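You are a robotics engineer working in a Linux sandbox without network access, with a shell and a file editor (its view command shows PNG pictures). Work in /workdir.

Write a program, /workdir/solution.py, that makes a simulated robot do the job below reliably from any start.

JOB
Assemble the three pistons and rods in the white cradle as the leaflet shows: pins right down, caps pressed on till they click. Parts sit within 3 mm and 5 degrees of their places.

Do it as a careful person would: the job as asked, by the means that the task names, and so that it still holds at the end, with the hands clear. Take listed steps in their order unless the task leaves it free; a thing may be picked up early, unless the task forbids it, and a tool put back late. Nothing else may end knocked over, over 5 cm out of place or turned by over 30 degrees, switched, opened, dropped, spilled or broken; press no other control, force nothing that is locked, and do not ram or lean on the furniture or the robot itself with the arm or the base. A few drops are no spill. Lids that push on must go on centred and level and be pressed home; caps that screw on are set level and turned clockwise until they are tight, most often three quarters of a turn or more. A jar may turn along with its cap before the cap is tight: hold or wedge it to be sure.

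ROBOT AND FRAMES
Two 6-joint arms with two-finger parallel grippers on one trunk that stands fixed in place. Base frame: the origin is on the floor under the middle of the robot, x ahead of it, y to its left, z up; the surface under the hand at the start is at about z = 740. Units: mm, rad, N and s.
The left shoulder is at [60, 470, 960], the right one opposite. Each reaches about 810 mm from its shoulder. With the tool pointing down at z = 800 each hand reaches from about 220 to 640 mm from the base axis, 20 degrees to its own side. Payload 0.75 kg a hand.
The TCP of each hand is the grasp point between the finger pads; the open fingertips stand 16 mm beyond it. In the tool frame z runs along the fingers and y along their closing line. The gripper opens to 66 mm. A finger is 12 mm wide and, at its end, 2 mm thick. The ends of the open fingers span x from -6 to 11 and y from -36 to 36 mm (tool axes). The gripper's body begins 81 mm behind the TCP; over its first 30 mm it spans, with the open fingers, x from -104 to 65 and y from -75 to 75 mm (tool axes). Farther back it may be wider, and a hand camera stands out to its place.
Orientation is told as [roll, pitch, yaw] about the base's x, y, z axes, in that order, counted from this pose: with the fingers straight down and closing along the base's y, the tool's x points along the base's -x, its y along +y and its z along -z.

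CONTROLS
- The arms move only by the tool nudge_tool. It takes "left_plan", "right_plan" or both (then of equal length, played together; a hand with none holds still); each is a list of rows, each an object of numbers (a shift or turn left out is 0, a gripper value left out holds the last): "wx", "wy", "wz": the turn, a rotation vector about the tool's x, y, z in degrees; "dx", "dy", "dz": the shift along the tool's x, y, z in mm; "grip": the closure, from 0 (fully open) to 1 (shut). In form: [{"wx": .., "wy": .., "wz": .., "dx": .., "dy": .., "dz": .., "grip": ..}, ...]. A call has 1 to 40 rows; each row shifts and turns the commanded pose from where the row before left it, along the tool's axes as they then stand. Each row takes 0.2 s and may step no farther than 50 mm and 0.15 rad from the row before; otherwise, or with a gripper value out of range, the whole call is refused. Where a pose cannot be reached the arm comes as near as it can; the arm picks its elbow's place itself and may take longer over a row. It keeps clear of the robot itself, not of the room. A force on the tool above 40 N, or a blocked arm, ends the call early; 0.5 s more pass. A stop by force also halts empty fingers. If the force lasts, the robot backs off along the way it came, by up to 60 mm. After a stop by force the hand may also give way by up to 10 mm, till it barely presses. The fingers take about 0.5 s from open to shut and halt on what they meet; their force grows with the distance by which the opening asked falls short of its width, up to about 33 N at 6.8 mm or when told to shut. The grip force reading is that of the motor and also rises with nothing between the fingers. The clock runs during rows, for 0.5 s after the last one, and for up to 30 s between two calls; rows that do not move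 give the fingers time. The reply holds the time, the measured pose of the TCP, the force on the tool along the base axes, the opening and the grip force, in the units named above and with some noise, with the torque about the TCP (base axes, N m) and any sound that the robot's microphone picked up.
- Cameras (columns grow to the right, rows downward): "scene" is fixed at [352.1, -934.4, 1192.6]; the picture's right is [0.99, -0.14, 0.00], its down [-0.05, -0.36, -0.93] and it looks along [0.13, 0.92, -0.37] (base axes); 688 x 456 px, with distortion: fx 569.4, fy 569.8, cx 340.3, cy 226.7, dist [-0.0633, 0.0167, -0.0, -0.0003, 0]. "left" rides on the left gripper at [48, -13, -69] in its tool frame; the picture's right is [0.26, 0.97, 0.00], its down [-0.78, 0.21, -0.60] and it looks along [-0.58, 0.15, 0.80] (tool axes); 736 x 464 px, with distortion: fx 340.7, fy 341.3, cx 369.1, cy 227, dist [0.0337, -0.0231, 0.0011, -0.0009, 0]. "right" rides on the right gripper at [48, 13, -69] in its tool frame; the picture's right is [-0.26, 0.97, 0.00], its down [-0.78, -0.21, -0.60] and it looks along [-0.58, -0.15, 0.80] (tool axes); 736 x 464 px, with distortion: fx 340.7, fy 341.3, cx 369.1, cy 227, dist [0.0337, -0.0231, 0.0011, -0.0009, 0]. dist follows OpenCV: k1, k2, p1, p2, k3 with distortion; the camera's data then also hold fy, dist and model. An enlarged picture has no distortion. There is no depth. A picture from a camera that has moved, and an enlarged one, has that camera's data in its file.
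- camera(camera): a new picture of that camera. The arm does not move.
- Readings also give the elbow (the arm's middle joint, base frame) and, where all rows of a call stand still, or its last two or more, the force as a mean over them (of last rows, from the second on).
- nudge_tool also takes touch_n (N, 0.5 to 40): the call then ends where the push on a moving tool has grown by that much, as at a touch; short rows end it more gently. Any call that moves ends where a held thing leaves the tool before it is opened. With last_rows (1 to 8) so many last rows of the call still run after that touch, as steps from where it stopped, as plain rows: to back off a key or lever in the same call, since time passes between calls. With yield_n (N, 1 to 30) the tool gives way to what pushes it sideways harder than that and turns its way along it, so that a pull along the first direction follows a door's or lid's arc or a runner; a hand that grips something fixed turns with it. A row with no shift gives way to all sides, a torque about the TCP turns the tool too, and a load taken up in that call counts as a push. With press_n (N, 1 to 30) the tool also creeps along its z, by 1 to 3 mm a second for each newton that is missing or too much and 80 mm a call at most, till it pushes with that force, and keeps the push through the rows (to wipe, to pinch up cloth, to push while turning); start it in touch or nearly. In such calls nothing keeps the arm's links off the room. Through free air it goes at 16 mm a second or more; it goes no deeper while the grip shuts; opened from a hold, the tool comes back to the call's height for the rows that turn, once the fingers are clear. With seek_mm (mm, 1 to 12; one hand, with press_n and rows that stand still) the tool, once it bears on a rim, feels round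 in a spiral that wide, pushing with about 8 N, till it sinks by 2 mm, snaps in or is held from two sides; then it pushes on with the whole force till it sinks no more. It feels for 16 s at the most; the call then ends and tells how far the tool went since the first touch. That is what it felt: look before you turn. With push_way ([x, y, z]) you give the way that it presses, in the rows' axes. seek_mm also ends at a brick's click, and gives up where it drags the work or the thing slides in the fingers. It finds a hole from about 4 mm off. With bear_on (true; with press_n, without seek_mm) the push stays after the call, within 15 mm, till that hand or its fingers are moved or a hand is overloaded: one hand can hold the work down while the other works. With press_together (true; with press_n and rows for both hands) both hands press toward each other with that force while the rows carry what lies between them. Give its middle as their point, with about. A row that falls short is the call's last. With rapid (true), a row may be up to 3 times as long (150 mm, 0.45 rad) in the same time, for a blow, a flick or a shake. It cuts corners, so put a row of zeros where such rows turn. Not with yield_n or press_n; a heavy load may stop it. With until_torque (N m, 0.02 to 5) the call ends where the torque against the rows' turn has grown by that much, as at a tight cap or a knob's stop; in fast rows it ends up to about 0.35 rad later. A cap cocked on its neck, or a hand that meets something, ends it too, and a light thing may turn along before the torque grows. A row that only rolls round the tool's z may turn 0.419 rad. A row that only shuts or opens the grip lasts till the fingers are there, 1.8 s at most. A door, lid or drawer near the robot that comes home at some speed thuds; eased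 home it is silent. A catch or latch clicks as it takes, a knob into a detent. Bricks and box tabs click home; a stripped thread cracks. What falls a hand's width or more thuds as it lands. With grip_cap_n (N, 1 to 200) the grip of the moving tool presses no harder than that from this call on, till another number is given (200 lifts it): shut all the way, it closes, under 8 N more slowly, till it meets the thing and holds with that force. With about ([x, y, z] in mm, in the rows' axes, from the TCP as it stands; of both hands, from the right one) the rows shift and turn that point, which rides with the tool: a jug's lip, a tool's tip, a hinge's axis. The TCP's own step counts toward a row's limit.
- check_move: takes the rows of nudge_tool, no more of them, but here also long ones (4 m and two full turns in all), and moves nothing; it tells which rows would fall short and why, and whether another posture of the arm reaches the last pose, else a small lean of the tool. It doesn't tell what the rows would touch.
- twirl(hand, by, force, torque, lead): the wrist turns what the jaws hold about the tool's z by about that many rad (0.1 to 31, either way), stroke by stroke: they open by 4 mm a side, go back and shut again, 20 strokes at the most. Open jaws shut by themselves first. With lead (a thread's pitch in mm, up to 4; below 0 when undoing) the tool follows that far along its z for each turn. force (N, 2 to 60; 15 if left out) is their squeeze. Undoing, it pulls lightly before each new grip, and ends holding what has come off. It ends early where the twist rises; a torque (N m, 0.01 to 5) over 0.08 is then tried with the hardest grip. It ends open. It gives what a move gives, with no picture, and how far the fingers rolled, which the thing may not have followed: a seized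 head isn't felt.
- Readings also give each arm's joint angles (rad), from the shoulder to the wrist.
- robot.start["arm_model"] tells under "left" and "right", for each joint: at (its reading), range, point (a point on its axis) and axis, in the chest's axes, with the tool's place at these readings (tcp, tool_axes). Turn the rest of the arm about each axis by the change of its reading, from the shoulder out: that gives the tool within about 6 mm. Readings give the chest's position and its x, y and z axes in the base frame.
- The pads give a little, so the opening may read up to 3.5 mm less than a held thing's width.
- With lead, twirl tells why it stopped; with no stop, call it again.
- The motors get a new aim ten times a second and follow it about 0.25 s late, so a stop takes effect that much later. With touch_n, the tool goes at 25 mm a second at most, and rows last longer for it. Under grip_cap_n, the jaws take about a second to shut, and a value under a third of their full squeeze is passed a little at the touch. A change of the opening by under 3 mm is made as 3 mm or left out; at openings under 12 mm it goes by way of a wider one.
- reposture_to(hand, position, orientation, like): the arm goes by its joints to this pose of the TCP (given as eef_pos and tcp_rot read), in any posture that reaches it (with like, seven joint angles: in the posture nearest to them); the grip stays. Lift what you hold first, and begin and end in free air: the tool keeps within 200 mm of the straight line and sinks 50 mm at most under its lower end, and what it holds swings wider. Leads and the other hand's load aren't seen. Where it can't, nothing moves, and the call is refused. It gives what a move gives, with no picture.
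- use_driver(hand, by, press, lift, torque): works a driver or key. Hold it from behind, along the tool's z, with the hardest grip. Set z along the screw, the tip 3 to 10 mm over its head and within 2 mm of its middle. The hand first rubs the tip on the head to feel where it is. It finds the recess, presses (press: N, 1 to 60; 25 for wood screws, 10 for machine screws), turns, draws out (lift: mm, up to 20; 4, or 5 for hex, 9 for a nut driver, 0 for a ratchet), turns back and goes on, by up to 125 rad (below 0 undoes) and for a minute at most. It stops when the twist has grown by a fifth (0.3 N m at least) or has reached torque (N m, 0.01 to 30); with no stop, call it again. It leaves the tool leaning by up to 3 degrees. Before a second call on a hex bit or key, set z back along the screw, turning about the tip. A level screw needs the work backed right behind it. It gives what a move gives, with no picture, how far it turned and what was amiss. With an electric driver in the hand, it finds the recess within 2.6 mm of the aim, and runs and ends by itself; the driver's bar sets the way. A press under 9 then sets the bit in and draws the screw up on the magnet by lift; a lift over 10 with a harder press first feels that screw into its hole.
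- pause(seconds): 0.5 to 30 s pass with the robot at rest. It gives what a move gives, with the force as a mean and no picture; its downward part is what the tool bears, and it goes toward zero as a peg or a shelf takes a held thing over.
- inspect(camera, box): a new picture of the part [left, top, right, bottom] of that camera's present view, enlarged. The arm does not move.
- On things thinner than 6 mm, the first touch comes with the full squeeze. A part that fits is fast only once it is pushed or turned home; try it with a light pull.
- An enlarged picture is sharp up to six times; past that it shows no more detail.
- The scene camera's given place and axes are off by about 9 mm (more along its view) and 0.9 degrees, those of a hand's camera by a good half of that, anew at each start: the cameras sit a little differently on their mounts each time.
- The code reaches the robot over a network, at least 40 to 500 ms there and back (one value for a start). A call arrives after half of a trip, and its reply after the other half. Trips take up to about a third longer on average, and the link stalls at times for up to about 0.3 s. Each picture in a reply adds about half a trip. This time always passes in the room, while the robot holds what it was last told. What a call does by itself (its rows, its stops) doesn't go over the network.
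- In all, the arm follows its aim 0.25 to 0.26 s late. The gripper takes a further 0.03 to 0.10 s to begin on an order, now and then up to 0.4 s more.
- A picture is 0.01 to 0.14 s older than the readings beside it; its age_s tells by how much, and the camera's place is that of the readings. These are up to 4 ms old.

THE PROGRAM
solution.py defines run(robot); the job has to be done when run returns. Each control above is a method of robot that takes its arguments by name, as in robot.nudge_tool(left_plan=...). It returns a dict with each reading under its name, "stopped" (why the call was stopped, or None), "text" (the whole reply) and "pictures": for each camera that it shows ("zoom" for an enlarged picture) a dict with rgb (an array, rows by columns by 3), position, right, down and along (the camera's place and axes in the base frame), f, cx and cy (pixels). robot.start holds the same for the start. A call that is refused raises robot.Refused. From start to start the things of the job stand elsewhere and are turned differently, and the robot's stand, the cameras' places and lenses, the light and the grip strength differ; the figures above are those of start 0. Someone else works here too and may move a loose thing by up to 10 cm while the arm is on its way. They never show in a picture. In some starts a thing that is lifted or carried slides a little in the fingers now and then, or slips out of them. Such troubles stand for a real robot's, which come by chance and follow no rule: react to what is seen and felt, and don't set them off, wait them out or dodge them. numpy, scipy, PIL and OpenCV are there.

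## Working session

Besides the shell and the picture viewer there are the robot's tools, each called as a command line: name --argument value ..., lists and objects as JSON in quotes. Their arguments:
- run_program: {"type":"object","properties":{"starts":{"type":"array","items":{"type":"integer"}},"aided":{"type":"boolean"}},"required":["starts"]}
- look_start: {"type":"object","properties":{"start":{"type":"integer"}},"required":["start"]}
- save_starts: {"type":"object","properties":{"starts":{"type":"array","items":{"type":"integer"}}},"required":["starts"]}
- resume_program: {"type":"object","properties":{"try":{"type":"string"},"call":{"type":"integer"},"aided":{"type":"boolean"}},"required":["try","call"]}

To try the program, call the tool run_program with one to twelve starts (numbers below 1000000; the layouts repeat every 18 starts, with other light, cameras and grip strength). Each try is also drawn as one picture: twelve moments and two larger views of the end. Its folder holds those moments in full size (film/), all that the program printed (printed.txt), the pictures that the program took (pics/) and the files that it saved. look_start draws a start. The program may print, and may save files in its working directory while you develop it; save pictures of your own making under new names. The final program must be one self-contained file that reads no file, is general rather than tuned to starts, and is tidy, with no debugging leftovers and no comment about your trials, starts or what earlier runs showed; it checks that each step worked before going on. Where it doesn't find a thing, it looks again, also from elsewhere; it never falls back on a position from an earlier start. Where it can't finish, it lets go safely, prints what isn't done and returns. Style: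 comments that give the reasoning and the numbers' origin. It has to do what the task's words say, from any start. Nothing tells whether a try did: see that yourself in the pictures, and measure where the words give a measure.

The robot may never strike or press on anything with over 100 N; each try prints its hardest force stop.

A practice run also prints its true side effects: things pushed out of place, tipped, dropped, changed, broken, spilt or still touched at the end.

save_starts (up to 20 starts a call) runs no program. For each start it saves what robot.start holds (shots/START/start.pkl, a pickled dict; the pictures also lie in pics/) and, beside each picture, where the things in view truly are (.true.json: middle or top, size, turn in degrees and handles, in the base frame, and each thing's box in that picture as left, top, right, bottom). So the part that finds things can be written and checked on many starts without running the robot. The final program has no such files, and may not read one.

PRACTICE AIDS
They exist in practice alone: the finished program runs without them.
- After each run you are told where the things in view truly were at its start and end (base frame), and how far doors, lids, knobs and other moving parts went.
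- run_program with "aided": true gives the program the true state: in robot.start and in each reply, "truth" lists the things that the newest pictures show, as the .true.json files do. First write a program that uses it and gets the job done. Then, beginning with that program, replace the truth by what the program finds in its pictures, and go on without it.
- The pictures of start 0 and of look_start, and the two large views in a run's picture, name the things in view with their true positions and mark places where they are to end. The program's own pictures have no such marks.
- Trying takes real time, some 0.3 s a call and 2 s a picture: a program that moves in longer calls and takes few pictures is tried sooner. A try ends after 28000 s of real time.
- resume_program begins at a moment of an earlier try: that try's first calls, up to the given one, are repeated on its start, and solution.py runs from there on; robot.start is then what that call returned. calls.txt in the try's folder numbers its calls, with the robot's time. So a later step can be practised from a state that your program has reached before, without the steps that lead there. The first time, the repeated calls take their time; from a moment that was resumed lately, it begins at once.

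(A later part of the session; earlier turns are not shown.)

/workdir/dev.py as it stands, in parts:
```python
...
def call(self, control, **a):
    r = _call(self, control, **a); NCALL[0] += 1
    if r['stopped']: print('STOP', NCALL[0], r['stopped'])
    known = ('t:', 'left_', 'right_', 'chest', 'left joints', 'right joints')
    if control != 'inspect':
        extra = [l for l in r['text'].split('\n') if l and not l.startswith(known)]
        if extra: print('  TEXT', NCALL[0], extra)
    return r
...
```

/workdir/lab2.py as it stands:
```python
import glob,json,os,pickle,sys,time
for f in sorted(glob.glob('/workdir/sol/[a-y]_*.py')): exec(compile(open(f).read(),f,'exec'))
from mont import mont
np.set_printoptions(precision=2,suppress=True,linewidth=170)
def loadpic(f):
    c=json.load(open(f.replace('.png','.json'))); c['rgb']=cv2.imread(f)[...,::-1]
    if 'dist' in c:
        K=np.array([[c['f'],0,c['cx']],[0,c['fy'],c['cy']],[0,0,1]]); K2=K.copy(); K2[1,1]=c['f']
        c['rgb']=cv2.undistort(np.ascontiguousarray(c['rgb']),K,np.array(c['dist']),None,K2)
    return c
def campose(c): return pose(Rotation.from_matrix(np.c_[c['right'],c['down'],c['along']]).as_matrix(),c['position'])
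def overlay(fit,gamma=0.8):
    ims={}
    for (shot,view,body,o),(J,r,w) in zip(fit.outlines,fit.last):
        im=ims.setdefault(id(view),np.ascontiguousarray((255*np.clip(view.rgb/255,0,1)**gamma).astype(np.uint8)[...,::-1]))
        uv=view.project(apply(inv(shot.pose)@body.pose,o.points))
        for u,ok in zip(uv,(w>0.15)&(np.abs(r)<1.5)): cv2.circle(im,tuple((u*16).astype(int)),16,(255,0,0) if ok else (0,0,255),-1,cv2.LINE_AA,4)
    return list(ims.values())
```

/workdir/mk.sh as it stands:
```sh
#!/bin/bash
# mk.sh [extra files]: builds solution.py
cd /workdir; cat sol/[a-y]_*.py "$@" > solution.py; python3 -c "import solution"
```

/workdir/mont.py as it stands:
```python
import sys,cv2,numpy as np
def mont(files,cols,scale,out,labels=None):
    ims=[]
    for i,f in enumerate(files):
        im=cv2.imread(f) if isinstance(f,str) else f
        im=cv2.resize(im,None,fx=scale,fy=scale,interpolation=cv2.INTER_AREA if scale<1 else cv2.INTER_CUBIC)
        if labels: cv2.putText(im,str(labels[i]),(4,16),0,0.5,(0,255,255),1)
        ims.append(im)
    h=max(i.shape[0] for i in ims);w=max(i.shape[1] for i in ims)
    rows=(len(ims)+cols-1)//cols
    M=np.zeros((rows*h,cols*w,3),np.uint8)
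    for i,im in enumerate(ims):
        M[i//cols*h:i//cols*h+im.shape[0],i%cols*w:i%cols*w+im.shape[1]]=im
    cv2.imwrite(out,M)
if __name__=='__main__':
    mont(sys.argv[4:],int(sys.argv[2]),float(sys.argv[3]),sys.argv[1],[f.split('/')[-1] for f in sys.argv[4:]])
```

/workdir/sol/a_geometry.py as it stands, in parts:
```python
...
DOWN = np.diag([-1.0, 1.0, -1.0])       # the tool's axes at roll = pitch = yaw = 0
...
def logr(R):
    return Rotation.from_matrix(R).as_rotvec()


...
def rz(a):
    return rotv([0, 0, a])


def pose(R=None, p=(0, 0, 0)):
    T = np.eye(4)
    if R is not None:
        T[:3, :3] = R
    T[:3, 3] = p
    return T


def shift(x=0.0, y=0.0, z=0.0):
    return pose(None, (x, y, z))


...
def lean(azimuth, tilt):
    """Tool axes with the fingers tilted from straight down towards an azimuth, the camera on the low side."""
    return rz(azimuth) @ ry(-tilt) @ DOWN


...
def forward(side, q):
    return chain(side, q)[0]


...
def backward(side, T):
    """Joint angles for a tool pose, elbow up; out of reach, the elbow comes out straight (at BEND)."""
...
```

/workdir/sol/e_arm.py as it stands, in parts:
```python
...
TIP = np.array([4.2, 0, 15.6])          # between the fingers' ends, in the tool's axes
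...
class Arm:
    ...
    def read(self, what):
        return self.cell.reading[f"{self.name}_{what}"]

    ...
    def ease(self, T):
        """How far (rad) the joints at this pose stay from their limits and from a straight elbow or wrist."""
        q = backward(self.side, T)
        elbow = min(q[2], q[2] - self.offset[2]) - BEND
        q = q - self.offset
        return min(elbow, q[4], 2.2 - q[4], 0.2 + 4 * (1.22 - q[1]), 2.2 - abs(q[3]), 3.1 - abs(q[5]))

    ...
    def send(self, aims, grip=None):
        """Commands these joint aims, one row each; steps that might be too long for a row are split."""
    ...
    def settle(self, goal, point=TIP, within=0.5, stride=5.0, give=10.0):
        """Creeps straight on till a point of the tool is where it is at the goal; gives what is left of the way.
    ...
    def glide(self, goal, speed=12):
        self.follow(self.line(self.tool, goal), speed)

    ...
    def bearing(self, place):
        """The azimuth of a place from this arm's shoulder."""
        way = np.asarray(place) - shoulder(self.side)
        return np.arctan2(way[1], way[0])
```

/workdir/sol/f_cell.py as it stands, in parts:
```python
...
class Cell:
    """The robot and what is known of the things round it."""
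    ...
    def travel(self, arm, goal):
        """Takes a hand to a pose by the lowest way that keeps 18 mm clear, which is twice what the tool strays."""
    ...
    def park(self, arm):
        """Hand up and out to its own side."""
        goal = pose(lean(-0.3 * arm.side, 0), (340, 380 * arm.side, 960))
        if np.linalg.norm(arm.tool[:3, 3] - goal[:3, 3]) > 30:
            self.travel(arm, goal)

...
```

```bash
cd /workdir && head -150 runs/016_start0/log.txt
```

```text
0 [0.41 0.95 2.86]
    False [0.17 1.18 3.95] [ 1.  1. -1.] 0.0
    True [0.23 1.73 2.38] [ 1.  1. -1.] 2.79565148533287
    True [-0.29  0.31 -1.63] [ 1.  1. -1.] 1.3189292276223208
    True [-0.39 -0.49 -0.23] [ 1.  1. -1.] 0.9619254845499621
    False [-0.27 -0.72 -0.33] [ 1. -1.  1.] 0.9619254845499621
    False [-0.52 -0.29  0.96] [-1. -1.  1.] 0.9619254845499621
    True [0.4  0.41 2.77] [-1. -1.  1.] 3.726191695009918
    False [0.74 1.18 1.5 ] [-1. -1. -1.] 3.726191695009918
    False [0.21 0.65 1.18] [ 1.  1. -1.] 3.726191695009918
    True [ 0.29  0.13 -0.63] [ 1.  1. -1.] 3.2123693129269077
    True [-0.54 -0.59 -1.64] [ 1.  1. -1.] 1.424855177787615
    False [-0.93 -1.22 -3.15] [ 1. -1.  1.] 1.424855177787615
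    True [1.38 0.46 3.9 ] [ 1. -1.  1.] 5.4497484200048225
    False [ 0.57 -0.47  5.24] [-1.  1. -1.] 5.4497484200048225
  creep
    True [21.59  0.85  0.45] [-1.  1. -1.] 0.11706451368369848
    True [16.79 -1.47  3.77] [-1.  1. -1.] 1.1178867716002152
    True [12.96 -0.09  1.96] [-1.  1. -1.] 1.983866207273537
    True [ 6.7  -0.18  2.37] [-1.  1. -1.] 0.9321254666610628
    True [2.11 0.01 0.27] [-1.  1. -1.] 1.0088311108412102
    True [0.39 0.13 0.17] [-1.  1. -1.] 1.4203416444210069
    True [0.29 0.13 0.07] [-1.  1. -1.] 1.7138404513128889
1 [ 1.39 -0.65  1.06]
    False [-0.43  1.58  2.46] [-1.  1. -1.] 0.0
    False [-1.56  1.32  2.55] [ 1.  1. -1.] 0.0
    True [-1.14  1.22  2.65] [ 1.  1. -1.] 0.2519448918134633
    True [0.51 0.9  0.87] [ 1.  1. -1.] 0.8264134056837475
    True [ 0.27 -0.33 -1.24] [ 1.  1. -1.] 0.4380456622444328
    False [0.36 0.31 1.86] [-1.  1.  1.] 0.4380456622444328
    False [-0.55  0.04 -0.84] [-1.  1. -1.] 0.4380456622444328
    False [ 0.3   0.83 -1.12] [ 1. -1.  1.] 0.4380456622444328
    False [ 0.17 -0.04  4.26] [ 1.  1. -1.] 0.4380456622444328
    True [-0.33  0.29 -3.54] [ 1.  1. -1.] 0.0
    True [-0.45 -0.25 -2.94] [ 1.  1. -1.] 0.0
    False [-0.76 -0.55 -3.94] [ 1. -1.  1.] 0.0
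    True [0.93 0.54 4.98] [ 1. -1.  1.] 3.336307914165974
    False [1.08 0.18 8.97] [-1.  1. -1.] 3.336307914165974
  creep
    True [ 0.98  0.48 -9.73] [-1.  1. -1.] 3.6780807274624645
    True [ 0.38 -0.12 -9.03] [-1.  1. -1.] 7.913239496322637
    True [-0.73 -1.42 -4.24] [-1.  1. -1.] 7.891302045044036
    False [-1.03 -1.53 -3.74] [-1. -1.  1.] 7.891302045044036
    True [1.33 0.13 2.38] [-1. -1.  1.] 5.659050549242043
    False [0.96 1.1  3.26] [-1.  1. -1.] 5.659050549242043
    True [-0.48 -0.07 -4.25] [-1.  1. -1.] 9.84303593579519
    True [-1.41 -1.95 -4.56] [-1.  1. -1.] 14.108887887750964
2 [1.21 2.75 1.5 ]
    False [0.77 2.32 1.68] [ 1.  1. -1.] 0.0
    True [0.01 2.1  1.31] [ 1.  1. -1.] 2.305728782970938
    True [ 0.52 -1.04 -0.4 ] [ 1.  1. -1.] 1.4626957065384143
    False [-0.02 -1.7  -0.92] [-1. -1.  1.] 1.4626957065384143
    True [ 1.22 -0.34  3.5 ] [-1. -1.  1.] 3.1872069054291163
    False [0.17 0.08 3.09] [-1. -1. -1.] 3.1872069054291163
    True [0.51 0.8  3.51] [-1. -1. -1.] 5.592668620167818
    True [-0.1   0.31 -0.19] [-1. -1. -1.] 5.6090555910268
  creep
    False [25.11 -0.55 -1.2 ] [-1.  1. -1.] 0.0
    True [20.33  1.25 -2.73] [-1.  1. -1.] 0.26338681139550657
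    True [15.73 -0.35 -1.53] [-1.  1. -1.] 0.6348595697081478
    True [10.36 -0.06  1.18] [-1.  1. -1.] 0.24091709650216048
    True [ 6.86 -0.26 -1.12] [-1.  1. -1.] 1.756406190961432
    True [ 1.05  0.96 -1.12] [-1.  1. -1.] 0.9624692843856066
    True [0.36 0.34 1.08] [-1.  1. -1.] 1.3817279720696007
    True [-0.75 -0.37 -0.03] [-1.  1. -1.] 0.6541954384627973
    False [ 0.89 -0.59 -0.78] [-1. -1.  1.] 0.6541954384627973
    False [-0.71 -1.27  0.02] [-1.  1. -1.] 0.6541954384627973
    False [-1.33 -1.5   2.51] [-1. -1.  1.] 0.6541954384627973
    True [-0.02  1.37  1.11] [-1. -1.  1.] 0.6461942013355648
    False [0.62 3.43 3.35] [ 1.  1. -1.] 0.6461942013355648
    True [-0.75 -0.94 -4.98] [ 1.  1. -1.] 0.0
    False [-0.98 -1.46 -3.3 ] [-1. -1.  1.] 0.0
    True [ 0.78 -0.44  0.93] [-1. -1.  1.] 0.7701246416397648
    False [-0.61 -0.65 -1.41] [-1.  1. -1.] 0.7701246416397648
    False [ 1.24 -0.64  2.15] [-1. -1.  1.] 0.7701246416397648
    False [ 0.55 -0.69  3.4 ] [-1.  1. -1.] 0.7701246416397648
    True [ 1.3  -0.13  2.33] [-1.  1. -1.] 2.412498281309024
    True [-0.6  -0.98 -5.01] [-1.  1. -1.] 1.843556819442112
3 [-1.29  0.63  0.65]
    False [-0.48  0.05  2.15] [ 1. -1.  1.] 0.0
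    True [0.56 0.3  2.67] [ 1. -1.  1.] 0.7656216955033328
    False [ 0.43 -0.03  2.66] [ 1.  1. -1.] 0.7656216955033328
    True [-0.61 -0.56 -1.85] [ 1.  1. -1.] 0.40517814923881856
    False [ 0.29 -0.42 -3.22] [ 1. -1.  1.] 0.40517814923881856
    True [-1.01 -0.96 -2.85] [ 1. -1.  1.] 0.3824577368395131
    True [1.5  0.73 6.48] [ 1. -1.  1.] 2.2950975517690093
    False [0.76 0.59 4.57] [-1.  1. -1.] 2.2950975517690093
    True [0.46 0.2  1.37] [-1.  1. -1.] 2.5229953559767555
    True [-0.37 -0.43 -2.04] [-1.  1. -1.] 1.811487721343013
    False [ 0.37  0.23 -0.23] [-1. -1.  1.] 1.811487721343013
    False [0.47 0.85 0.27] [-1.  1. -1.] 1.811487721343013
    False [-0.18  0.09 -0.35] [ 1.  1. -1.] 1.811487721343013
  creep
    True [ -1.08  -0.56 -20.68] [ 1.  1. -1.] 5.135351171362742
    False [ -0.26  -0.34 -19.95] [ 1. -1.  1.] 5.135351171362742
    True [  0.31   0.08 -15.05] [ 1. -1.  1.] 5.0039986973665425
    False [  0.06   1.04 -14.96] [1. 1. 1.] 5.0039986973665425
    True [  0.66  -0.76 -11.86] [1. 1. 1.] 6.9323356012732615
    True [ 0.15 -0.84 -6.66] [1. 1. 1.] 6.7460016822360425
    True [ 1.55 -0.24 -0.16] [1. 1. 1.] 5.243748801713472
    False [ 2.16 -0.33  1.77] [-1.  1. -1.] 5.243748801713472
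    True [ 0.03 -2.1  -1.05] [-1.  1. -1.] 6.279103142664405
    False [-0.46 -1.7  -1.35] [-1. -1.  1.] 6.279103142664405
    True [0.62 0.44 4.78] [-1. -1.  1.] 1.49576374261059
    True [0.72 1.59 1.28] [-1. -1.  1.] 0.4543028404950644
    False [-0.48  0.59  0.85] [ 1.  1. -1.] 0.4543028404950644
    True [-0.69  0.72  0.75] [ 1.  1. -1.] 0.0
    True [0.27 0.86 0.97] [ 1.  1. -1.] 0.0
    True [0.5  0.87 0.98] [ 1.  1. -1.] 0.0
    True [-0.2  -1.89 -4.55] [ 1.  1. -1.] 4.5467101977602375
    False [ 0.4  -1.65 -7.22] [-1. -1.  1.] 4.5467101977602375
    True [ 1.67 -0.56  0.37] [-1. -1.  1.] 1.7637728084013795
    False [ 0.75 -0.89 -1.94] [-1.  1. -1.] 1.7637728084013795
4 [ 1.15 -0.8   2.25]
    False [0.04 0.24 0.67] [-1. -1. -1.] 0.0
    True [0.16 0.58 0.79] [-1. -1. -1.] 0.642975196546417
    False [ 0.22 -0.53  2.05] [ 1.  1. -1.] 0.642975196546417
    False [1.36 0.   4.26] [-1. -1.  1.] 0.642975196546417
    True [0.78 1.52 0.98] [-1. -1.  1.] 1.2689090966947059
    False [0.33 1.54 0.64] [ 1.  1. -1.] 1.2689090966947059
    True [-0.73  0.58 -1.71] [ 1.  1. -1.] 0.0
    True [-0.93  0.37 -1.81] [ 1.  1. -1.] 0.0
    True [-0.62 -0.02 -1.  ] [ 1.  1. -1.] 0.0
    False [ 0.51 -0.    0.72] [ 1. -1.  1.] 0.0
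    False [ 0.21 -0.64 -1.18] [-1.  1. -1.] 0.0
    False [-0.13 -0.72 -1.51] [-1.  1.  1.] 0.0
    True [0.9  0.85 4.12] [-1.  1.  1.] 3.517655425714719
    False [0.72 2.25 2.84] [-1.  1. -1.] 3.517655425714719
  creep
    True [23.38 -2.3   1.4 ] [-1.  1. -1.] 2.135654451609571
    True [16.    2.44  2.12] [-1.  1. -1.] 0.3186037482416819
    True [12.11  0.09  1.22] [-1.  1. -1.] 1.1598687218131316
    True [7.31 1.81 1.22] [-1.  1. -1.] 1.5539172991199437
    True [2.81 1.41 0.72] [-1.  1. -1.] 2.0083892579092746
    True [ 0.11 -0.19 -1.28] [-1.  1. -1.] 1.9568100342648844
    True [-1.19  0.21  0.52] [-1.  1. -1.] 0.9288909524647937
    False [-0.64  0.02  2.56] [ 1. -1.  1.] 0.9288909524647937
    True [-0.19  0.99  1.91] [ 1. -1.  1.] 1.039309049469295
    False [-1.3  -1.27 -3.18] [ 1.  1. -1.] 1.039309049469295
    False [-0.65 -0.92  1.96] [ 1. -1.  1.] 1.039309049469295
    True [0.89 0.2  0.69] [ 1. -1.  1.] 1.9369721066039105
    False [1.39 0.23 5.39] [-1.  1. -1.] 1.9369721066039105
    True [1.05 1.72 4.04] [-1.  1. -1.] 3.5666166376167014
    True [-0.74 -0.31 -8.14] [-1.  1. -1.] 2.1413252800550895
    True [-1.04 -1.13 -4.54] [-1.  1. -1.] 1.5384321536796453
    False [ -3.67  -2.   -17.85] [-1. -1.  1.] 1.5384321536796453
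    True [ 0.93  3.35 18.43] [-1. -1.  1.] 5.789523025934744
    True [ 1.1   3.72 -3.38] [-1. -1.  1.] 5.615983333420184
    False [ 0.47  2.77 -6.61] [ 1.  1. -1.] 5.615983333420184
    True [-0.29  1.6   0.52] [ 1.  1. -1.] 5.521051521045327
```

```bash
cd /workdir && cat > exp.py <<'E'
def run(robot):
    cell=Cell(robot); arm=cell.arms[1]; cell.park(cell.arms[0])
    T=pose(lean(0.3,0.85),[620,-40,840])@shift(*-TIP); print(arm.ease(T)); cell.travel(arm,T)
    def rd(): return np.delete(arm.read('joint angles'),2)
    def rep(aim):
        P=forward(arm.side,aim); e=Rotation.from_matrix(P[:3,:3]@DOWN).as_euler('xyz')
        cell.call('reposture_to',hand='right',position=P[:3,3].tolist(),orientation=e.tolist(),like=np.insert(aim,2,0).tolist()); arm.aim=aim
    log=open('log.txt','w'); np.set_printoptions(precision=1)
    for name,go in (('like',rep),('rows',lambda a: arm.send([a]))):
        for j,d in ((4,2),(0,2),(2,-3),(1,4)):
            cell.travel(arm,shift(-20,0,20)@T); arm.glide(T); a0=arm.aim.copy(); q0=rd(); p0=np.array(arm.read('eef_pos')); t0=cell.reading['t']; w=time.time()
            print(name,j,d,file=log)
            for k in range(12):
                a=a0.copy(); a[j]+=k*d/1000; go(a); print('  ',k*d,((rd()-q0)*1000).round().astype(int),arm.read('eef_pos')-p0,file=log)
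            print('  time',cell.reading['t']-t0,time.time()-w,file=log)
E
./mk.sh dev.py exp.py
```

```text
(no output)
```

run_program --starts '[0]'

```text
start 0: the program ran to its end; ended at 123 s after 116 calls; force stops 0; side effects: none; picture: runs/017_start0/film.png
truly, at the start (base frame, mm): piston middle [571.0, 422.0, 779.0], turned -83.0 degrees; connecting rod middle [641.0, -169.0, 748.0], turned -83.0 degrees; gudgeon pin middle [445.0, 344.0, 763.0], turned -83.0 degrees; piston middle [582.0, 332.0, 779.0], turned -83.0 degrees; connecting rod middle [696.0, -252.0, 748.0], turned -97.0 degrees; gudgeon pin middle [451.0, 296.0, 763.0], turned -83.0 degrees; piston middle [593.0, 243.0, 779.0], turned -83.0 degrees; connecting rod middle [640.0, -374.0, 748.0], turned -62.0 degrees; gudgeon pin middle [457.0, 249.0, 763.0], turned -83.0 degrees; big-end cap middle [388.0, -166.0, 748.0], turned -94.0 degrees; big-end cap middle [579.0, -249.0, 748.0], turned -90.0 degrees; big-end cap middle [518.0, -374.0, 748.0], turned -107.0 degrees
truly, at the end (base frame, mm): piston middle [571.0, 422.0, 779.0], turned -83.0 degrees; connecting rod middle [641.0, -169.0, 748.0], turned -83.0 degrees; gudgeon pin middle [445.0, 344.0, 763.0], turned -83.0 degrees; piston middle [582.0, 332.0, 779.0], turned -83.0 degrees; connecting rod middle [696.0, -252.0, 748.0], turned -97.0 degrees; gudgeon pin middle [451.0, 296.0, 763.0], turned -83.0 degrees; piston middle [593.0, 243.0, 779.0], turned -83.0 degrees; connecting rod middle [640.0, -374.0, 748.0], turned -62.0 degrees; gudgeon pin middle [457.0, 249.0, 763.0], turned -83.0 degrees; big-end cap middle [388.0, -166.0, 748.0], turned -94.0 degrees; big-end cap middle [579.0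, -249.0, 748.0], turned -90.0 degrees; big-end cap middle [518.0, -374.0, 748.0], turned -107.0 degrees; leaflet middle [811.0, 43.0, 873.0], turned -81.0 degrees
0.5348067655165869
```

```bash
cd /workdir && f=$(ls -d runs/*|tail -1)/log.txt; paste <(head -56 $f) <(tail -56 $f) | column -t -s $'\t'
```

```text
bash: column: command not found
```

```bash
cd /workdir && f=$(ls -d runs/*|tail -1)/log.txt; paste <(head -56 $f) <(tail -56 $f) | expand -t 58
```

```text
like 4 2                                                  rows 4 2
   0 [ 0  0 -3  2  2 -1] [0.3 0.4 0.2]                       0 [0 0 0 0 0 0] [0.1 0.1 0.1]
   2 [ 0  0 -3  2  2 -1] [0.3 0.4 0.2]                       2 [0 0 0 0 0 0] [0.1 0.1 0.1]
   4 [-2  0 -3  2  2 -1] [ 0.8 -0.1  0.4]                    4 [0 0 0 0 0 0] [0.1 0.1 0.1]
   6 [-2  0 -3  2  2 -1] [ 0.8 -0.1  0.4]                    6 [ -2   5 -14   5  19 -10] [ 1.4 -1.9  0.2]
   8 [-2  2 -3  2  0 -1] [0.9 0.1 0.5]                       8 [ -2   5 -14  -5  16  -5] [ 2.7 -1.3  1.4]
   10 [-2  2 -3  2  5 -1] [ 0.5 -1.  -0.2]                   10 [ -2   5 -14  -5  14  -5] [ 2.7 -1.2  1.5]
   12 [-2  2 -3  2  5 -1] [ 0.5 -1.  -0.2]                   12 [ -2   5 -14  -5  14  -5] [ 2.7 -1.1  1.6]
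   14 [-2  2 -3  4 11 -3] [ 0.6 -1.8 -0.5]                   14 [ -2   5 -14   2  19  -7] [ 1.8 -1.9  0.5]
   16 [-2  2 -3  4 11 -3] [ 0.6 -1.9 -0.6]                   16 [ -2   5 -14   2  19  -7] [ 1.7 -2.   0.4]
   18 [-2  2 -3  4 11 -3] [ 0.6 -1.9 -0.6]                   18 [ -2   5 -14   4  19  -7] [ 1.7 -2.   0.3]
   20 [-2  2 -3  4 16 -3] [ 0.4 -2.8 -1.2]                   20 [ -2   5 -14   4  19  -7] [ 1.8 -1.8  0.4]
   22 [-2  2 -3  4 16 -3] [ 0.4 -2.8 -1.2]                   22 [ -2   4 -14   2  31  -7] [ 1.3 -4.2 -0.7]
  time 9.8 6.484506845474243                                time 9.900000000000006 7.294413328170776
like 0 2                                                  rows 0 2
   0 [ 0  2 -2 -2  0  0] [ 0.2  0.1 -0.4]                    0 [0 0 0 0 0 0] [ 0.1 -0.1 -0.1]
   2 [ 0  2 -4 -5  0  0] [ 0.5 -0.1 -0.2]                    2 [ 0  2 -3 -2  0  0] [ 0.4 -0.1 -0.4]
   4 [ 0  2 -6 -5  3  0] [ 0.6 -0.2 -0.1]                    4 [ 0  4 -5  5  0  0] [ 0.2  0.5 -0.4]
   6 [ 0  3 -7 -7  5  0] [ 1.  -0.4 -0.1]                    6 [  0   9 -14   9   4  -3] [ 1.1  1.  -0.2]
   8 [ 0  3 -7  0  0 -4] [0.7 0.9 0.2]                       8 [  0   9 -15   7   2  -8] [1.3 1.3 0.1]
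   10 [ 0  3 -7  0  0 -4] [0.6 0.9 0.2]                      10 [  0   9 -15  12   6 -12] [ 0.8  1.1 -0.5]
   12 [ 0  3 -7  2  0 -4] [0.6 0.8 0.1]                      12 [  0   9 -15  12   7 -12] [ 0.8  0.8 -0.6]
   14 [ 2  3 -7  0  3 -4] [ 0.   0.8 -0.5]                   14 [  1   9 -15  12   7 -12] [ 0.3  1.6 -0.7]
   16 [ 5  3 -9 -2  5 -4] [-1.2  2.7 -0.1]                   16 [  1   9 -15  23   6 -24] [-1.1  3.5 -1.2]
   18 [ 7  3 -9 -5  3 -4] [-1.5  3.5  0. ]                   18 [  1   9 -15  26   4 -26] [-1.3  3.9 -1.2]
   20 [ 9  3 -9 -7  3 -4] [-2.7  5.   0.1]                   20 [  3   9 -15  26   4 -26] [-1.6  4.1 -1.2]
   22 [10  5 -9 -5  1 -4] [-2.7  5.5  0.1]                   22 [  5   9 -17  26   9 -26] [-2.8  5.4 -0.8]
  time 9.799999999999997 7.03196120262146                   time 9.899999999999991 7.056450366973877
like 2 -3                                                 rows 2 -3
   0 [ 0  0 -1  0  0  0] [0.2 0.2 0.1]                       0 [0 1 0 0 0 0] [-0.1 -0.3 -0.6]
   -3 [ 0  2 -8  5  4 -7] [1.  0.9 0.8]                      -3 [  0   5 -12   8   3 -11] [1.  1.3 1.1]
   -6 [  0   2 -12  12   7 -15] [0.9 0.9 1.8]                -6 [ -2   8 -25  15  10 -19] [2.5 1.3 2.2]
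   -9 [ -2   3 -14   9   2 -15] [1.6 1.8 2.6]                -9 [ -2  10 -30   8  14 -12] [3.7 1.2 3.2]
   -12 [ -2   2 -15  11   4 -15] [1.7 2.  3.6]               -12 [  0  12 -32  -2  10  -6] [4.8 1.6 4.4]
   -15 [ -2   3 -24   7   9 -12] [3.2 1.9 6.4]               -15 [ -2  10 -32   3  10  -6] [4.6 1.6 4.6]
   -18 [ -2   3 -26   2   6 -10] [4.2 2.7 7.4]               -18 [ -2  10 -35   5  12  -9] [4.9 2.1 5.7]
   -21 [ -2   3 -26   4   6 -10] [4.1 2.7 7.4]               -21 [ -2  10 -35   5  12  -9] [4.9 2.1 5.8]
   -24 [ -2   3 -33   4   7 -12] [ 5.   3.5 10. ]            -24 [ -2  10 -37   7  14  -9] [5.  2.  6.5]
   -27 [ -2   3 -33   0   6 -10] [ 5.3  3.8 10.5]            -27 [ -2  10 -44   8   8 -12] [6.3 4.2 9.6]
   -30 [ -2   3 -40   9  11 -12] [ 5.9  4.2 12.4]            -30 [ -2  10 -44   8  10 -12] [6.3 3.9 9.5]
   -33 [ -2   3 -40   2   6 -10] [ 6.3  4.8 12.9]            -33 [ -2  10 -47  12  15 -16] [ 6.5  3.7 10.6]
  time 9.799999999999997 7.141490936279297                  time 10.099999999999994 7.843315362930298
like 1 4                                                  rows 1 4
   0 [ 0  5 -9 -4  0  0] [ 1.1  0.4 -0.7]                    0 [0 0 0 0 0 0] [0.1 0.1 0.1]
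   4 [  0   7 -11  -6   2   0] [ 1.5  0.6 -0.7]              4 [-2  4 -1  6  0 -7] [ 0.2 -0.9 -2.6]
   8 [  0  10 -11  -6   2   0] [ 1.   0.4 -3.4]              8 [-2  5 -1  7  0 -7] [ 0.3 -0.9 -3.3]
   12 [  0  14 -11  -6   0   0] [ 1.   0.1 -6.3]             12 [-2  9 -1  4 -2 -7] [ 0.1 -1.  -6. ]
   16 [  0  23 -12  -6   7  -1] [  0.5  -1.3 -11. ]          16 [-2 14 -1 -7 -2  7] [ 0.5 -1.6 -8.8]
   20 [  0  26 -14  -4   9  -1] [  0.   -1.5 -13.9]          20 [ -2  23  -7   9   7 -10] [ -0.8  -2.5 -14.7]
   24 [  0  28 -14  -7   5  -1] [  0.4  -1.2 -14.5]          24 [-2 25 -8  2  2 -7] [  0.   -1.9 -13.7]
   28 [  0  30 -16 -18  -2   9] [  1.3  -0.2 -13.5]          28 [-2 26 -8 -7 -3  2] [  0.5  -1.4 -14.2]
   32 [  0  35 -14  -9   2  -3] [ -0.3  -1.4 -18.5]          32 [-2 30 -5 -7 -5  5] [ -0.2  -1.8 -17.5]
   36 [  0  40 -14  -7   4  -1] [ -0.8  -1.9 -22.4]          36 [-2 30 -3 -5 -7  5] [ -0.5  -1.9 -18.3]
   40 [  0  44 -14  -7   2   0] [ -1.1  -1.9 -24.5]          40 [-2 35 -1 -7 -7  3] [ -1.2  -2.5 -22.4]
   44 [  0  47 -14 -13  -2   2] [ -1.1  -1.8 -27.3]          44 [-2 42 -1  7  4 -2] [ -3.3  -4.8 -29.3]
  time 9.799999999999997 7.14687442779541                   time 9.900000000000006 7.880152940750122
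```

```bash
cd /workdir && ls runs/01[0-5]*/*.pkl; head -c 1500 runs/017_start0/calls.txt; sed -n 8,12p runs/017_start0/calls.txt; cat > t17.py <<'E'
from lab2 import *
L=pickle.load(open('runs/015_start0/settle.pkl','rb'))
Rc=[forward(-1,a)[:3,:3] for a,*_ in L]; Rm=[Rotation.from_euler('xyz',r).as_matrix()@DOWN for _,_,_,r,_ in L]
E=np.array([logr(m@c.T) for m,c in zip(Rm,Rc)])*1000; E-=E.mean(0)
def ortho(z,y):
    z=z/np.linalg.norm(z); y=y-z*(y@z); y/=np.linalg.norm(y); return np.c_[np.cross(y,z),y,z]
def cands(R,s):
    Q=np.round(R/s)*s
    yield 'svd',Rotation.from_matrix(Q).as_matrix()
    yield 'zy',ortho(Q[:,2],Q[:,1])
    yield 'zx',ortho(Q[:,2],np.cross(Q[:,2],Q[:,0]))
    x=Q[:,0]/np.linalg.norm(Q[:,0]); yield 'xy',ortho(np.cross(x,Q[:,1]),Q[:,1]-x*(x@Q[:,1]))
    for nm,B in (('R',np.eye(3)),('RD',DOWN)):
        r=Rotation.from_matrix(R@B)
        yield 'q'+nm,Rotation.from_quat(np.round(r.as_quat()/s)*s).as_matrix()@B
        yield 'v'+nm,Rotation.from_rotvec(np.round(r.as_rotvec()/s)*s).as_matrix()@B
        for o in ('xyz','XYZ','zyz','ZYZ','ZXZ'): yield o+nm,Rotation.from_euler(o,np.round(r.as_euler(o)/s)*s).as_matrix()@B
out=[]
for s in (0.002,0.0025,0.004,0.005,1/128,0.0087266,0.01,0.017453,0.02):
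    P={}
    for R in Rc:
        for k,Q in cands(R,s): P.setdefault(k,[]).append(logr(Q@R.T)*1000)
    for k,v in P.items():
        v=np.array(v); v-=v.mean(0); out.append((round((v*E).sum()/np.sqrt((v*v).sum()*(E*E).sum()),2),s,k,v.std().round(1)))
print(E.std(0)); print(sorted(out)[::-1][:6])
E
python3 t17.py
```

```text
runs/010_start0/log.pkl
runs/011_start0/log.pkl
runs/012_start0/log.pkl
runs/013_start0/settle.pkl
runs/013_start11/settle.pkl
runs/015_start0/settle.pkl
1 0.8 s reposture_to
2 1.6 s reposture_to
3 5.9 s nudge_tool
4 12.8 s nudge_tool
5 14.4 s nudge_tool
6 16.4 s nudge_tool
7 17.3 s reposture_to
8 18.1 s reposture_to
9 18.9 s reposture_to
10 19.7 s reposture_to
11 20.5 s reposture_to
12 21.3 s reposture_to
13 22.2 s reposture_to
14 23.0 s reposture_to
15 23.8 s reposture_to
16 24.6 s reposture_to
17 25.4 s reposture_to
18 26.2 s reposture_to
19 27.9 s nudge_tool
20 30.0 s nudge_tool
21 30.8 s reposture_to
22 31.6 s reposture_to
23 32.5 s reposture_to
24 33.3 s reposture_to
25 34.1 s reposture_to
26 34.9 s reposture_to
27 35.7 s reposture_to
28 36.5 s reposture_to
29 37.3 s reposture_to
30 38.1 s reposture_to
31 39.0 s reposture_to
32 39.8 s reposture_to
33 41.6 s nudge_tool
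34 43.6 s nudge_tool
35 44.5 s reposture_to
36 45.3 s reposture_to
37 46.1 s reposture_to
38 46.9 s reposture_to
39 47.7 s reposture_to
40 48.5 s reposture_to
41 49.3 s reposture_to
42 50.2 s reposture_to
43 51.0 s reposture_to
44 51.8 s reposture_to
45 52.6 s reposture_to
46 53.4 s reposture_to
47 55.5 s nudge_tool
48 57.5 s nudge_tool
49 58.3 s reposture_to
50 59.1 s reposture_to
51 59.9 s reposture_to
52 60.8 s reposture_to
53 61.6 s reposture_to
54 62.4 s reposture_to
55 63.2 s reposture_to
56 64.0 s reposture_to
57 64.8 s reposture_to
58 65.7 s reposture_to
59 66.5 s reposture_to
60 67.3 s reposture_to
61 69.5 s nudge_tool
62 71.6 s nudge_tool
63 72.4 s nudge_tool
64 73.2 s nudge_tool
65 74.0 s nudge_tool
66 74.9 s nudge_tool
67 75.8 s nudge_tool
68 768 18.1 s reposture_to
9 18.9 s reposture_to
10 19.7 s reposture_to
11 20.5 s reposture_to
12 21.3 s reposture_to
[2.2  2.79 2.08]
[(np.float64(0.17), 0.002, 'ZXZR', np.float64(0.5)), (np.float64(0.16), 0.002, 'zyzR', np.float64(0.6)), (np.float64(0.16), 0.002, 'ZYZR', np.float64(0.6)), (np.float64(0.14), 0.01, 'vR', np.float64(2.2)), (np.float64(0.13), 0.0078125, 'qRD', np.float64(4.1)), (np.float64(0.13), 0.0078125, 'qR', np.float64(4.1))]
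```

```bash
cd /workdir && cat > exp.py <<'E'
def run(robot):
    cell=Cell(robot); arm=cell.arms[1]; cell.park(cell.arms[0])
    T=pose(lean(0.3,0.85),[620,-40,840])@shift(*-TIP); cell.travel(arm,T)
    def rd(): return np.delete(arm.read('joint angles'),2)
    log=open('log.txt','w'); np.set_printoptions(precision=1); B=rz(arm.bearing(T[:3,3])); D=[]
    for name,moves in (('out/in',[(0.4,0,0)]*12+[(-0.4,0,0)]*15),('down/up',[(0,0,-0.7)]*12+[(0,0,2)]*15),('side',[(0,0.7,0)]*12+[(0,-0.7,0)]*15),('out,down',[(0.3,0,-0.3)]*12+[(0,0,-.5)]*15)):
        cell.travel(arm,shift(-20,0,20)@T); arm.glide(T); a0=arm.aim.copy(); q0=rd(); p0=np.array(arm.read('eef_pos')); c=np.zeros(3)
        print(name,file=log)
        for m in moves:
            A=forward(-1,arm.aim); d=A[:3,:3].T@B@m; c+=m
            cell.call('nudge_tool',right_plan=[dict(dx=d[0],dy=d[1],dz=d[2])]); arm.aim=backward(-1,A@shift(*d))
            print('  ',((arm.aim-a0)*1000).round().astype(int),((rd()-q0)*1000).round().astype(int),c,B.T@(arm.read('eef_pos')-p0),file=log)
E
./mk.sh dev.py exp.py
```

```text
(no output)
```

run_program --starts '[0]'

```text
start 0: the program ran to its end; ended at 117 s after 120 calls; force stops 0; side effects: none; picture: runs/018_start0/film.png
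truly, at the start (base frame, mm): piston middle [571.0, 422.0, 779.0], turned -83.0 degrees; connecting rod middle [641.0, -169.0, 748.0], turned -83.0 degrees; gudgeon pin middle [445.0, 344.0, 763.0], turned -83.0 degrees; piston middle [582.0, 332.0, 779.0], turned -83.0 degrees; connecting rod middle [696.0, -252.0, 748.0], turned -97.0 degrees; gudgeon pin middle [451.0, 296.0, 763.0], turned -83.0 degrees; piston middle [593.0, 243.0, 779.0], turned -83.0 degrees; connecting rod middle [640.0, -374.0, 748.0], turned -62.0 degrees; gudgeon pin middle [457.0, 249.0, 763.0], turned -83.0 degrees; big-end cap middle [388.0, -166.0, 748.0], turned -94.0 degrees; big-end cap middle [579.0, -249.0, 748.0], turned -90.0 degrees; big-end cap middle [518.0, -374.0, 748.0], turned -107.0 degrees
truly, at the end (base frame, mm): piston middle [571.0, 422.0, 779.0], turned -83.0 degrees; connecting rod middle [641.0, -169.0, 748.0], turned -83.0 degrees; gudgeon pin middle [445.0, 344.0, 763.0], turned -83.0 degrees; piston middle [582.0, 332.0, 779.0], turned -83.0 degrees; connecting rod middle [696.0, -252.0, 748.0], turned -97.0 degrees; gudgeon pin middle [451.0, 296.0, 763.0], turned -83.0 degrees; piston middle [593.0, 243.0, 779.0], turned -83.0 degrees; connecting rod middle [640.0, -374.0, 748.0], turned -62.0 degrees; gudgeon pin middle [457.0, 249.0, 763.0], turned -83.0 degrees; big-end cap middle [388.0, -166.0, 748.0], turned -94.0 degrees; big-end cap middle [579.0, -249.0, 748.0], turned -90.0 degrees; big-end cap middle [518.0, -374.0, 748.0], turned -107.0 degrees; leaflet middle [811.0, 43.0, 873.0], turned -81.0 degrees
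```

```bash
cd /workdir && cat $(ls -d runs/*|tail -1)/log.txt
```

```text
out/in
   [ 0  2 -4  2  1 -2] [  0   4 -10   5   3  -7] [0.4 0.  0. ] [ 1.1 -0.1  1.3]
   [ 0  4 -7  4  3 -5] [  0   4 -10   5   3  -7] [0.8 0.  0. ] [ 1.1 -0.1  1.3]
   [  0   5 -11   6   4  -7] [  0   9 -19   9   7 -12] [1.2 0.  0. ] [2.3 0.1 0.6]
   [  0   7 -14   8   5  -9] [  0   9 -21  12   7 -15] [1.6 0.  0. ] [2.5 0.3 0.7]
   [  0   9 -18  10   7 -11] [  0  11 -21  12   7 -15] [2. 0. 0.] [2.5 0.3 0.7]
   [  0  11 -21  12   8 -14] [  0  11 -21  12   7 -15] [2.4 0.  0. ] [2.5 0.3 0.7]
   [  0  13 -25  14   9 -16] [  0  11 -24  12   7 -17] [2.8 0.  0. ] [2.9 0.3 0.8]
   [ -1  15 -29  16  11 -18] [ -2  12 -28  16   8 -19] [3.2 0.  0. ] [3.2 0.3 1. ]
   [ -1  16 -32  17  12 -21] [ -2  14 -31  17  10 -22] [3.6 0.  0. ] [3.7 0.3 1.2]
   [ -1  18 -36  19  13 -23] [ -2  21 -43  23  14 -29] [4. 0. 0.] [ 5.  -0.3  0.1]
   [ -1  20 -40  21  15 -25] [ -2  23 -45  24  15 -29] [4.4 0.  0. ] [ 5.2 -0.3  0.3]
   [ -1  22 -43  23  16 -27] [ -2  23 -45  24  15 -29] [4.8 0.  0. ] [ 5.2 -0.3  0.3]
   [ -1  20 -40  21  15 -25] [ -2  23 -45  24  15 -29] [4.4 0.  0. ] [ 5.2 -0.3  0.3]
   [ -1  18 -36  19  13 -23] [ -2  23 -45  24  15 -29] [4. 0. 0.] [ 5.2 -0.3  0.3]
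   [ -1  16 -32  17  12 -21] [ -2  23 -45  21  14 -29] [3.6 0.  0. ] [ 5.5 -0.3  0.7]
   [ -1  15 -29  16  11 -18] [ -2  23 -45  21  14 -29] [3.2 0.  0. ] [ 5.5 -0.3  0.7]
   [  0  13 -25  14   9 -16] [ -2  23 -45  21  14 -29] [2.8 0.  0. ] [ 5.5 -0.3  0.7]
   [  0  11 -21  12   8 -14] [ -2  23 -45  21  14 -29] [2.4 0.  0. ] [ 5.5 -0.3  0.7]
   [  0   9 -18  10   7 -11] [ -2  23 -45  21  14 -29] [2. 0. 0.] [ 5.5 -0.3  0.7]
   [  0   7 -14   8   5  -9] [ -2  23 -40  17  10 -27] [1.6 0.  0. ] [ 4.9 -0.4 -1.3]
   [  0   5 -11   6   4  -7] [ -2  23 -35  14  10 -24] [1.2 0.  0. ] [ 3.9 -0.7 -3.4]
   [ 0  4 -7  4  3 -5] [ -2  23 -35  14   8 -24] [0.8 0.  0. ] [ 3.9 -0.6 -3.5]
   [ 0  2 -4  2  1 -2] [ -2  25 -29  10   7 -19] [0.4 0.  0. ] [ 2.8 -1.  -5.8]
   [0 0 0 0 0 0] [ -2  25 -28  10   7 -19] [0. 0. 0.] [ 2.5 -1.  -6.3]
   [ 0 -2  4 -2 -1  2] [ -2  25 -28  10   7 -19] [-0.4  0.   0. ] [ 2.5 -1.  -6.3]
   [ 0 -4  7 -4 -3  5] [ -2  25 -21   7   3 -15] [-0.8  0.   0. ] [ 1.7 -0.8 -8.4]
   [ 0 -5 10 -6 -4  7] [ -2  25 -21   5   3 -12] [-1.2  0.   0. ] [ 1.6 -1.  -8.6]
down/up
   [ 0  1  0 -2 -1  2] [ 0  5 -7  2  2 -2] [ 0.   0.  -0.7] [ 0.8  0.1 -1.3]
   [ 0  2  1 -3 -2  4] [-2  5 -7  2  0 -2] [ 0.   0.  -1.4] [ 1.  -0.3 -1.2]
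   [ 0  3  1 -5 -3  5] [-2  5 -7  2  0 -2] [ 0.   0.  -2.1] [ 1.  -0.5 -1.2]
   [ 0  4  2 -6 -4  7] [-2  7 -7  0  0 -2] [ 0.   0.  -2.8] [ 1.1 -0.4 -2.5]
   [ 0  5  2 -8 -5  9] [-2  7 -7  0  0 -2] [ 0.   0.  -3.5] [ 1.3 -0.4 -2.3]
   [  0   6   2 -10  -7  11] [-2  8 -7 -4 -4 -2] [ 0.   0.  -4.2] [ 1.6 -0.2 -2.8]
   [  0   7   3 -11  -8  13] [-2 12 -7 -5  2  0] [ 0.   0.  -4.9] [ 0.7 -1.3 -5.4]
   [  0   8   3 -13  -9  15] [ -2  12  -9 -11   2   8] [ 0.   0.  -5.6] [ 1.  -1.7 -4.9]
   [  0  10   3 -14 -10  17] [ -2  12  -7 -12   0   8] [ 0.   0.  -6.3] [ 1.  -1.7 -4.9]
   [  0  11   4 -16 -11  18] [ -2  14  -7 -12   0   8] [ 0.  0. -7.] [ 0.5 -1.5 -6.6]
   [  0  12   4 -17 -12  20] [ -2  17 -11 -12   0   8] [ 0.   0.  -7.7] [ 0.7 -1.7 -7.5]
   [  0  13   4 -19 -13  22] [ -2  17 -11 -12   0   8] [ 0.   0.  -8.4] [ 0.7 -1.7 -7.5]
   [  0  10   3 -15 -10  17] [ -2  17 -11 -12   0   8] [ 0.   0.  -6.4] [ 0.8 -1.6 -7.4]
   [  0   7   2 -10  -7  12] [ -2  17 -11  -9   2   7] [ 0.   0.  -4.4] [ 0.6 -1.6 -7.6]
   [ 0  4  1 -5 -4  6] [ -2  17 -11  -7   3   7] [ 0.   0.  -2.4] [ 0.2 -1.7 -8. ]
   [ 0  1  0 -1 -1  1] [ -2  17 -11  -5   5   7] [ 0.   0.  -0.4] [ 0.2 -1.4 -7.9]
   [ 0 -2 -1  4  3 -4] [ -2  17 -11  -2   7   3] [0.  0.  1.6] [-0.2 -1.5 -8.2]
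   [ 0 -5 -2  8  6 -9] [ -2  17 -11   3  12  -4] [0.  0.  3.6] [-1.1 -1.8 -9.1]
   [  0  -8  -3  13   9 -15] [ -2  17 -11   7  16  -9] [0.  0.  5.6] [-1.7 -2.  -9.6]
   [  0 -11  -5  17  12 -20] [ -2  17 -11  10  19 -12] [0.  0.  7.6] [ -2.3  -2.1 -10. ]
   [  0 -14  -6  21  16 -25] [ -2  17 -11  17  23 -21] [0.  0.  9.6] [ -2.9  -1.9 -10.7]
   [  0 -17  -8  26  19 -30] [ -2  17 -14  23  26 -26] [ 0.   0.  11.6] [-2.7 -2.2 -9.9]
   [  0 -20  -9  30  22 -35] [ -2  14 -14  26  28 -30] [ 0.   0.  13.6] [-2.4 -1.7 -7.3]
   [  0 -22 -11  34  26 -40] [ -2   8 -14  28  31 -32] [ 0.   0.  15.6] [-2.5 -2.1 -5.3]
   [  0 -25 -13  39  29 -45] [ -2   7 -14  31  35 -37] [ 0.   0.  17.6] [-2.7 -2.1 -3.8]
   [  0 -28 -14  43  33 -50] [ -2   5 -14  37  40 -42] [ 0.   0.  19.6] [-3.6 -2.3 -4. ]
   [  0 -30 -16  47  36 -55] [ -2   3 -16  42  42 -49] [ 0.   0.  21.6] [-3.2 -2.  -2.4]
side
   [ 1  0 -1 -1  1  1] [ 0  1 -3  2  0  0] [0.  0.7 0. ] [0.3 0.1 0.1]
   [ 2  1 -1 -2  2  3] [ 0  1 -3  0  0  0] [0.  1.4 0. ] [0.4 0.1 0.1]
   [ 4  1 -2 -2  3  4] [ 0  1 -3 -1  0  0] [0.  2.1 0. ] [ 0.5 -0.1  0.2]
   [ 5  1 -2 -3  4  6] [ 0  1 -3 -1  2  0] [0.  2.8 0. ] [ 0.4 -0.3  0.2]
   [ 6  1 -3 -4  5  7] [ 0  1 -3 -3  4  2] [0.  3.5 0. ] [ 0.4 -0.8  0.2]
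   [ 7  2 -3 -5  6  8] [ 0  1 -3 -3  4  2] [0.  4.2 0. ] [ 0.4 -0.8  0.2]
   [ 9  2 -4 -6  7 10] [ 0  3 -3 -3  4  2] [0.  4.9 0. ] [ 0.1 -0.7 -0.8]
   [10  2 -5 -7  8 11] [ 0  3 -3 -3  4  2] [0.  5.6 0. ] [ 0.1 -0.7 -0.8]
   [11  3 -5 -7  9 13] [ 0  3 -3 -5  6  3] [0.  6.3 0. ] [-0.2 -1.  -0.9]
   [12  3 -6 -8 10 14] [ 4  3 -3 -7  7  9] [0. 7. 0.] [-0.1 -0.1 -1. ]
   [14  3 -7 -9 11 15] [ 4  5 -7 -7  9  7] [0.  7.7 0. ] [ 0.1  0.7 -1.2]
   [ 15   4  -7 -10  12  17] [ 5  5 -7 -8 11 10] [0.  8.4 0. ] [ 0.1  1.7 -1.1]
   [14  3 -7 -9 11 15] [ 5  5 -8 -8  9 10] [0.  7.7 0. ] [ 0.4  1.6 -1.2]
   [12  3 -6 -8 10 14] [ 5  5 -8 -8  9 10] [0. 7. 0.] [ 0.4  1.7 -1.2]
   [11  3 -5 -7  9 13] [ 5  7 -8 -8  9 10] [0.  6.3 0. ] [ 0.4  1.7 -1.1]
   [10  2 -5 -7  8 11] [ 5  7 -8 -8  9 10] [0.  5.6 0. ] [ 0.4  1.7 -1.1]
   [ 9  2 -4 -6  7 10] [ 5  7 -8 -8  9 10] [0.  4.9 0. ] [ 0.4  1.7 -1.1]
   [ 7  2 -3 -5  6  8] [ 5  7 -8 -7  7 10] [0.  4.2 0. ] [ 0.5  1.9 -1.1]
   [ 6  1 -3 -4  5  7] [ 5  7 -8 -7  4 10] [0.  3.5 0. ] [ 1.1  2.4 -0.9]
   [ 5  1 -2 -3  4  6] [ 5  7 -8 -7  4 10] [0.  2.8 0. ] [ 1.   2.5 -0.9]
   [ 4  1 -2 -2  3  4] [ 5  7 -8 -7  4 10] [0.  2.1 0. ] [ 1.   2.5 -0.9]
   [ 2  1 -1 -2  2  3] [ 5  7 -8 -5  2  7] [0.  1.4 0. ] [ 1.2  2.  -0.9]
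   [ 1  0 -1 -1  1  1] [ 2  5 -8 -1  0  2] [0.  0.7 0. ] [ 1.3  0.1 -0.9]
   [0 0 0 0 0 0] [ 0  5 -8  2 -1 -2] [ 0. -0.  0.] [ 1.4 -0.5 -1. ]
   [-1  0  1  1 -1 -1] [ 0  5 -8  2 -1 -2] [ 0.  -0.7  0. ] [ 1.2 -0.6 -1.2]
   [-2 -1  1  2 -2 -3] [ 0  5 -8  2 -1 -2] [ 0.  -1.4  0. ] [ 1.2 -0.6 -1.2]
   [-4 -1  2  3 -3 -4] [-2  5 -8  4 -1 -4] [ 0.  -2.1  0. ] [ 1.2 -1.8 -1. ]
out,down
   [ 0  2 -2  1  0 -1] [ 0  2 -3  3  2 -2] [ 0.3  0.  -0.3] [ 0.5  0.2 -0.2]
   [ 0  4 -5  2  1 -2] [ 0  5 -7  5  2 -3] [ 0.6  0.  -0.6] [ 1.2  0.2 -0.2]
   [ 0  5 -7  2  2 -3] [  0   9 -10   3   2  -3] [ 0.9  0.  -0.9] [ 1.6  0.6 -1.2]
   [  0   7 -10   3   2  -4] [  0   9 -10   3   2  -3] [ 1.2  0.  -1.2] [ 1.6  0.6 -1.2]
   [  0   9 -13   4   3  -5] [  0  11 -15   7   4  -5] [ 1.5  0.  -1.5] [ 2.1  0.5 -1.1]
   [  0  11 -15   5   3  -6] [  0  14 -19   7   4  -5] [ 1.8  0.  -1.8] [ 2.4  0.5 -2.2]
   [  0  13 -18   6   4  -7] [  0  14 -19   7   4  -5] [ 2.1  0.  -2.1] [ 2.4  0.5 -2.2]
   [  0  14 -20   7   4  -8] [  0  16 -24   9   9  -5] [ 2.4  0.  -2.4] [ 2.8  0.2 -2.1]
   [  0  16 -23   7   5  -9] [  0  18 -26  10   9  -9] [ 2.7  0.  -2.7] [ 3.   0.2 -1.9]
   [  0  18 -25   8   5 -10] [  0  18 -28  10   9  -9] [ 3.  0. -3.] [ 3.   0.2 -1.9]
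   [ -1  20 -28   9   6 -11] [  0  21 -29  10   9  -9] [ 3.3  0.  -3.3] [ 3.4  0.4 -2.8]
   [ -1  22 -30  10   6 -12] [  0  23 -33  10   9  -9] [ 3.6  0.  -3.6] [ 3.9  0.4 -4.2]
   [ -1  23 -30   9   6 -10] [  0  26 -36  10   9  -9] [ 3.6  0.  -4.1] [ 4.2  0.3 -5.1]
   [ -1  23 -30   8   5  -9] [  0  28 -36  10  11  -9] [ 3.6  0.  -4.6] [ 4.2  0.3 -5.1]
   [ -1  24 -30   7   4  -8] [  0  28 -36  10  11  -9] [ 3.6  0.  -5.1] [ 4.2  0.3 -5.1]
   [ -1  25 -29   6   3  -7] [  0  28 -36  10   9  -9] [ 3.6  0.  -5.6] [ 4.4  0.3 -5. ]
   [ -1  26 -29   4   2  -5] [  0  28 -36  10   9  -9] [ 3.6  0.  -6.1] [ 4.5  0.4 -5. ]
   [ -1  26 -29   3   2  -4] [  0  33 -40  10   9  -9] [ 3.6  0.  -6.6] [ 4.8  0.5 -7.3]
   [ -1  27 -29   2   1  -3] [  0  33 -40  10   9  -9] [ 3.6  0.  -7.1] [ 4.8  0.5 -7.6]
   [ -1  28 -28   1   0  -2] [  0  35 -42   9   7  -9] [ 3.6  0.  -7.6] [ 5.1  0.5 -7.4]
   [ -1  29 -28   0  -1   0] [  0  33 -42   9   7  -9] [ 3.6  0.  -8.1] [ 5.1  0.5 -7.4]
   [ -1  29 -28  -1  -1   1] [  0  35 -42   3   4  -7] [ 3.6  0.  -8.6] [ 5.7  0.5 -6.7]
   [ -1  30 -28  -2  -2   2] [  0  35 -42   5   4  -7] [ 3.6  0.  -9.1] [ 5.7  0.7 -6.8]
   [ -1  31 -28  -3  -3   4] [  0  35 -42   5   4  -7] [ 3.6  0.  -9.6] [ 5.7  0.7 -6.8]
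   [ -1  32 -27  -4  -4   5] [  0  35 -42   5   2  -7] [  3.6   0.  -10.1] [ 5.8  0.8 -6.7]
   [ -1  33 -27  -5  -4   6] [  0  35 -42   3   2  -7] [  3.6   0.  -10.6] [ 5.9  0.6 -7.5]
   [ -1  33 -27  -7  -5   7] [  0  35 -42  -4  -1  -3] [  3.6   0.  -11.1] [ 6.2  0.6 -6.8]
```

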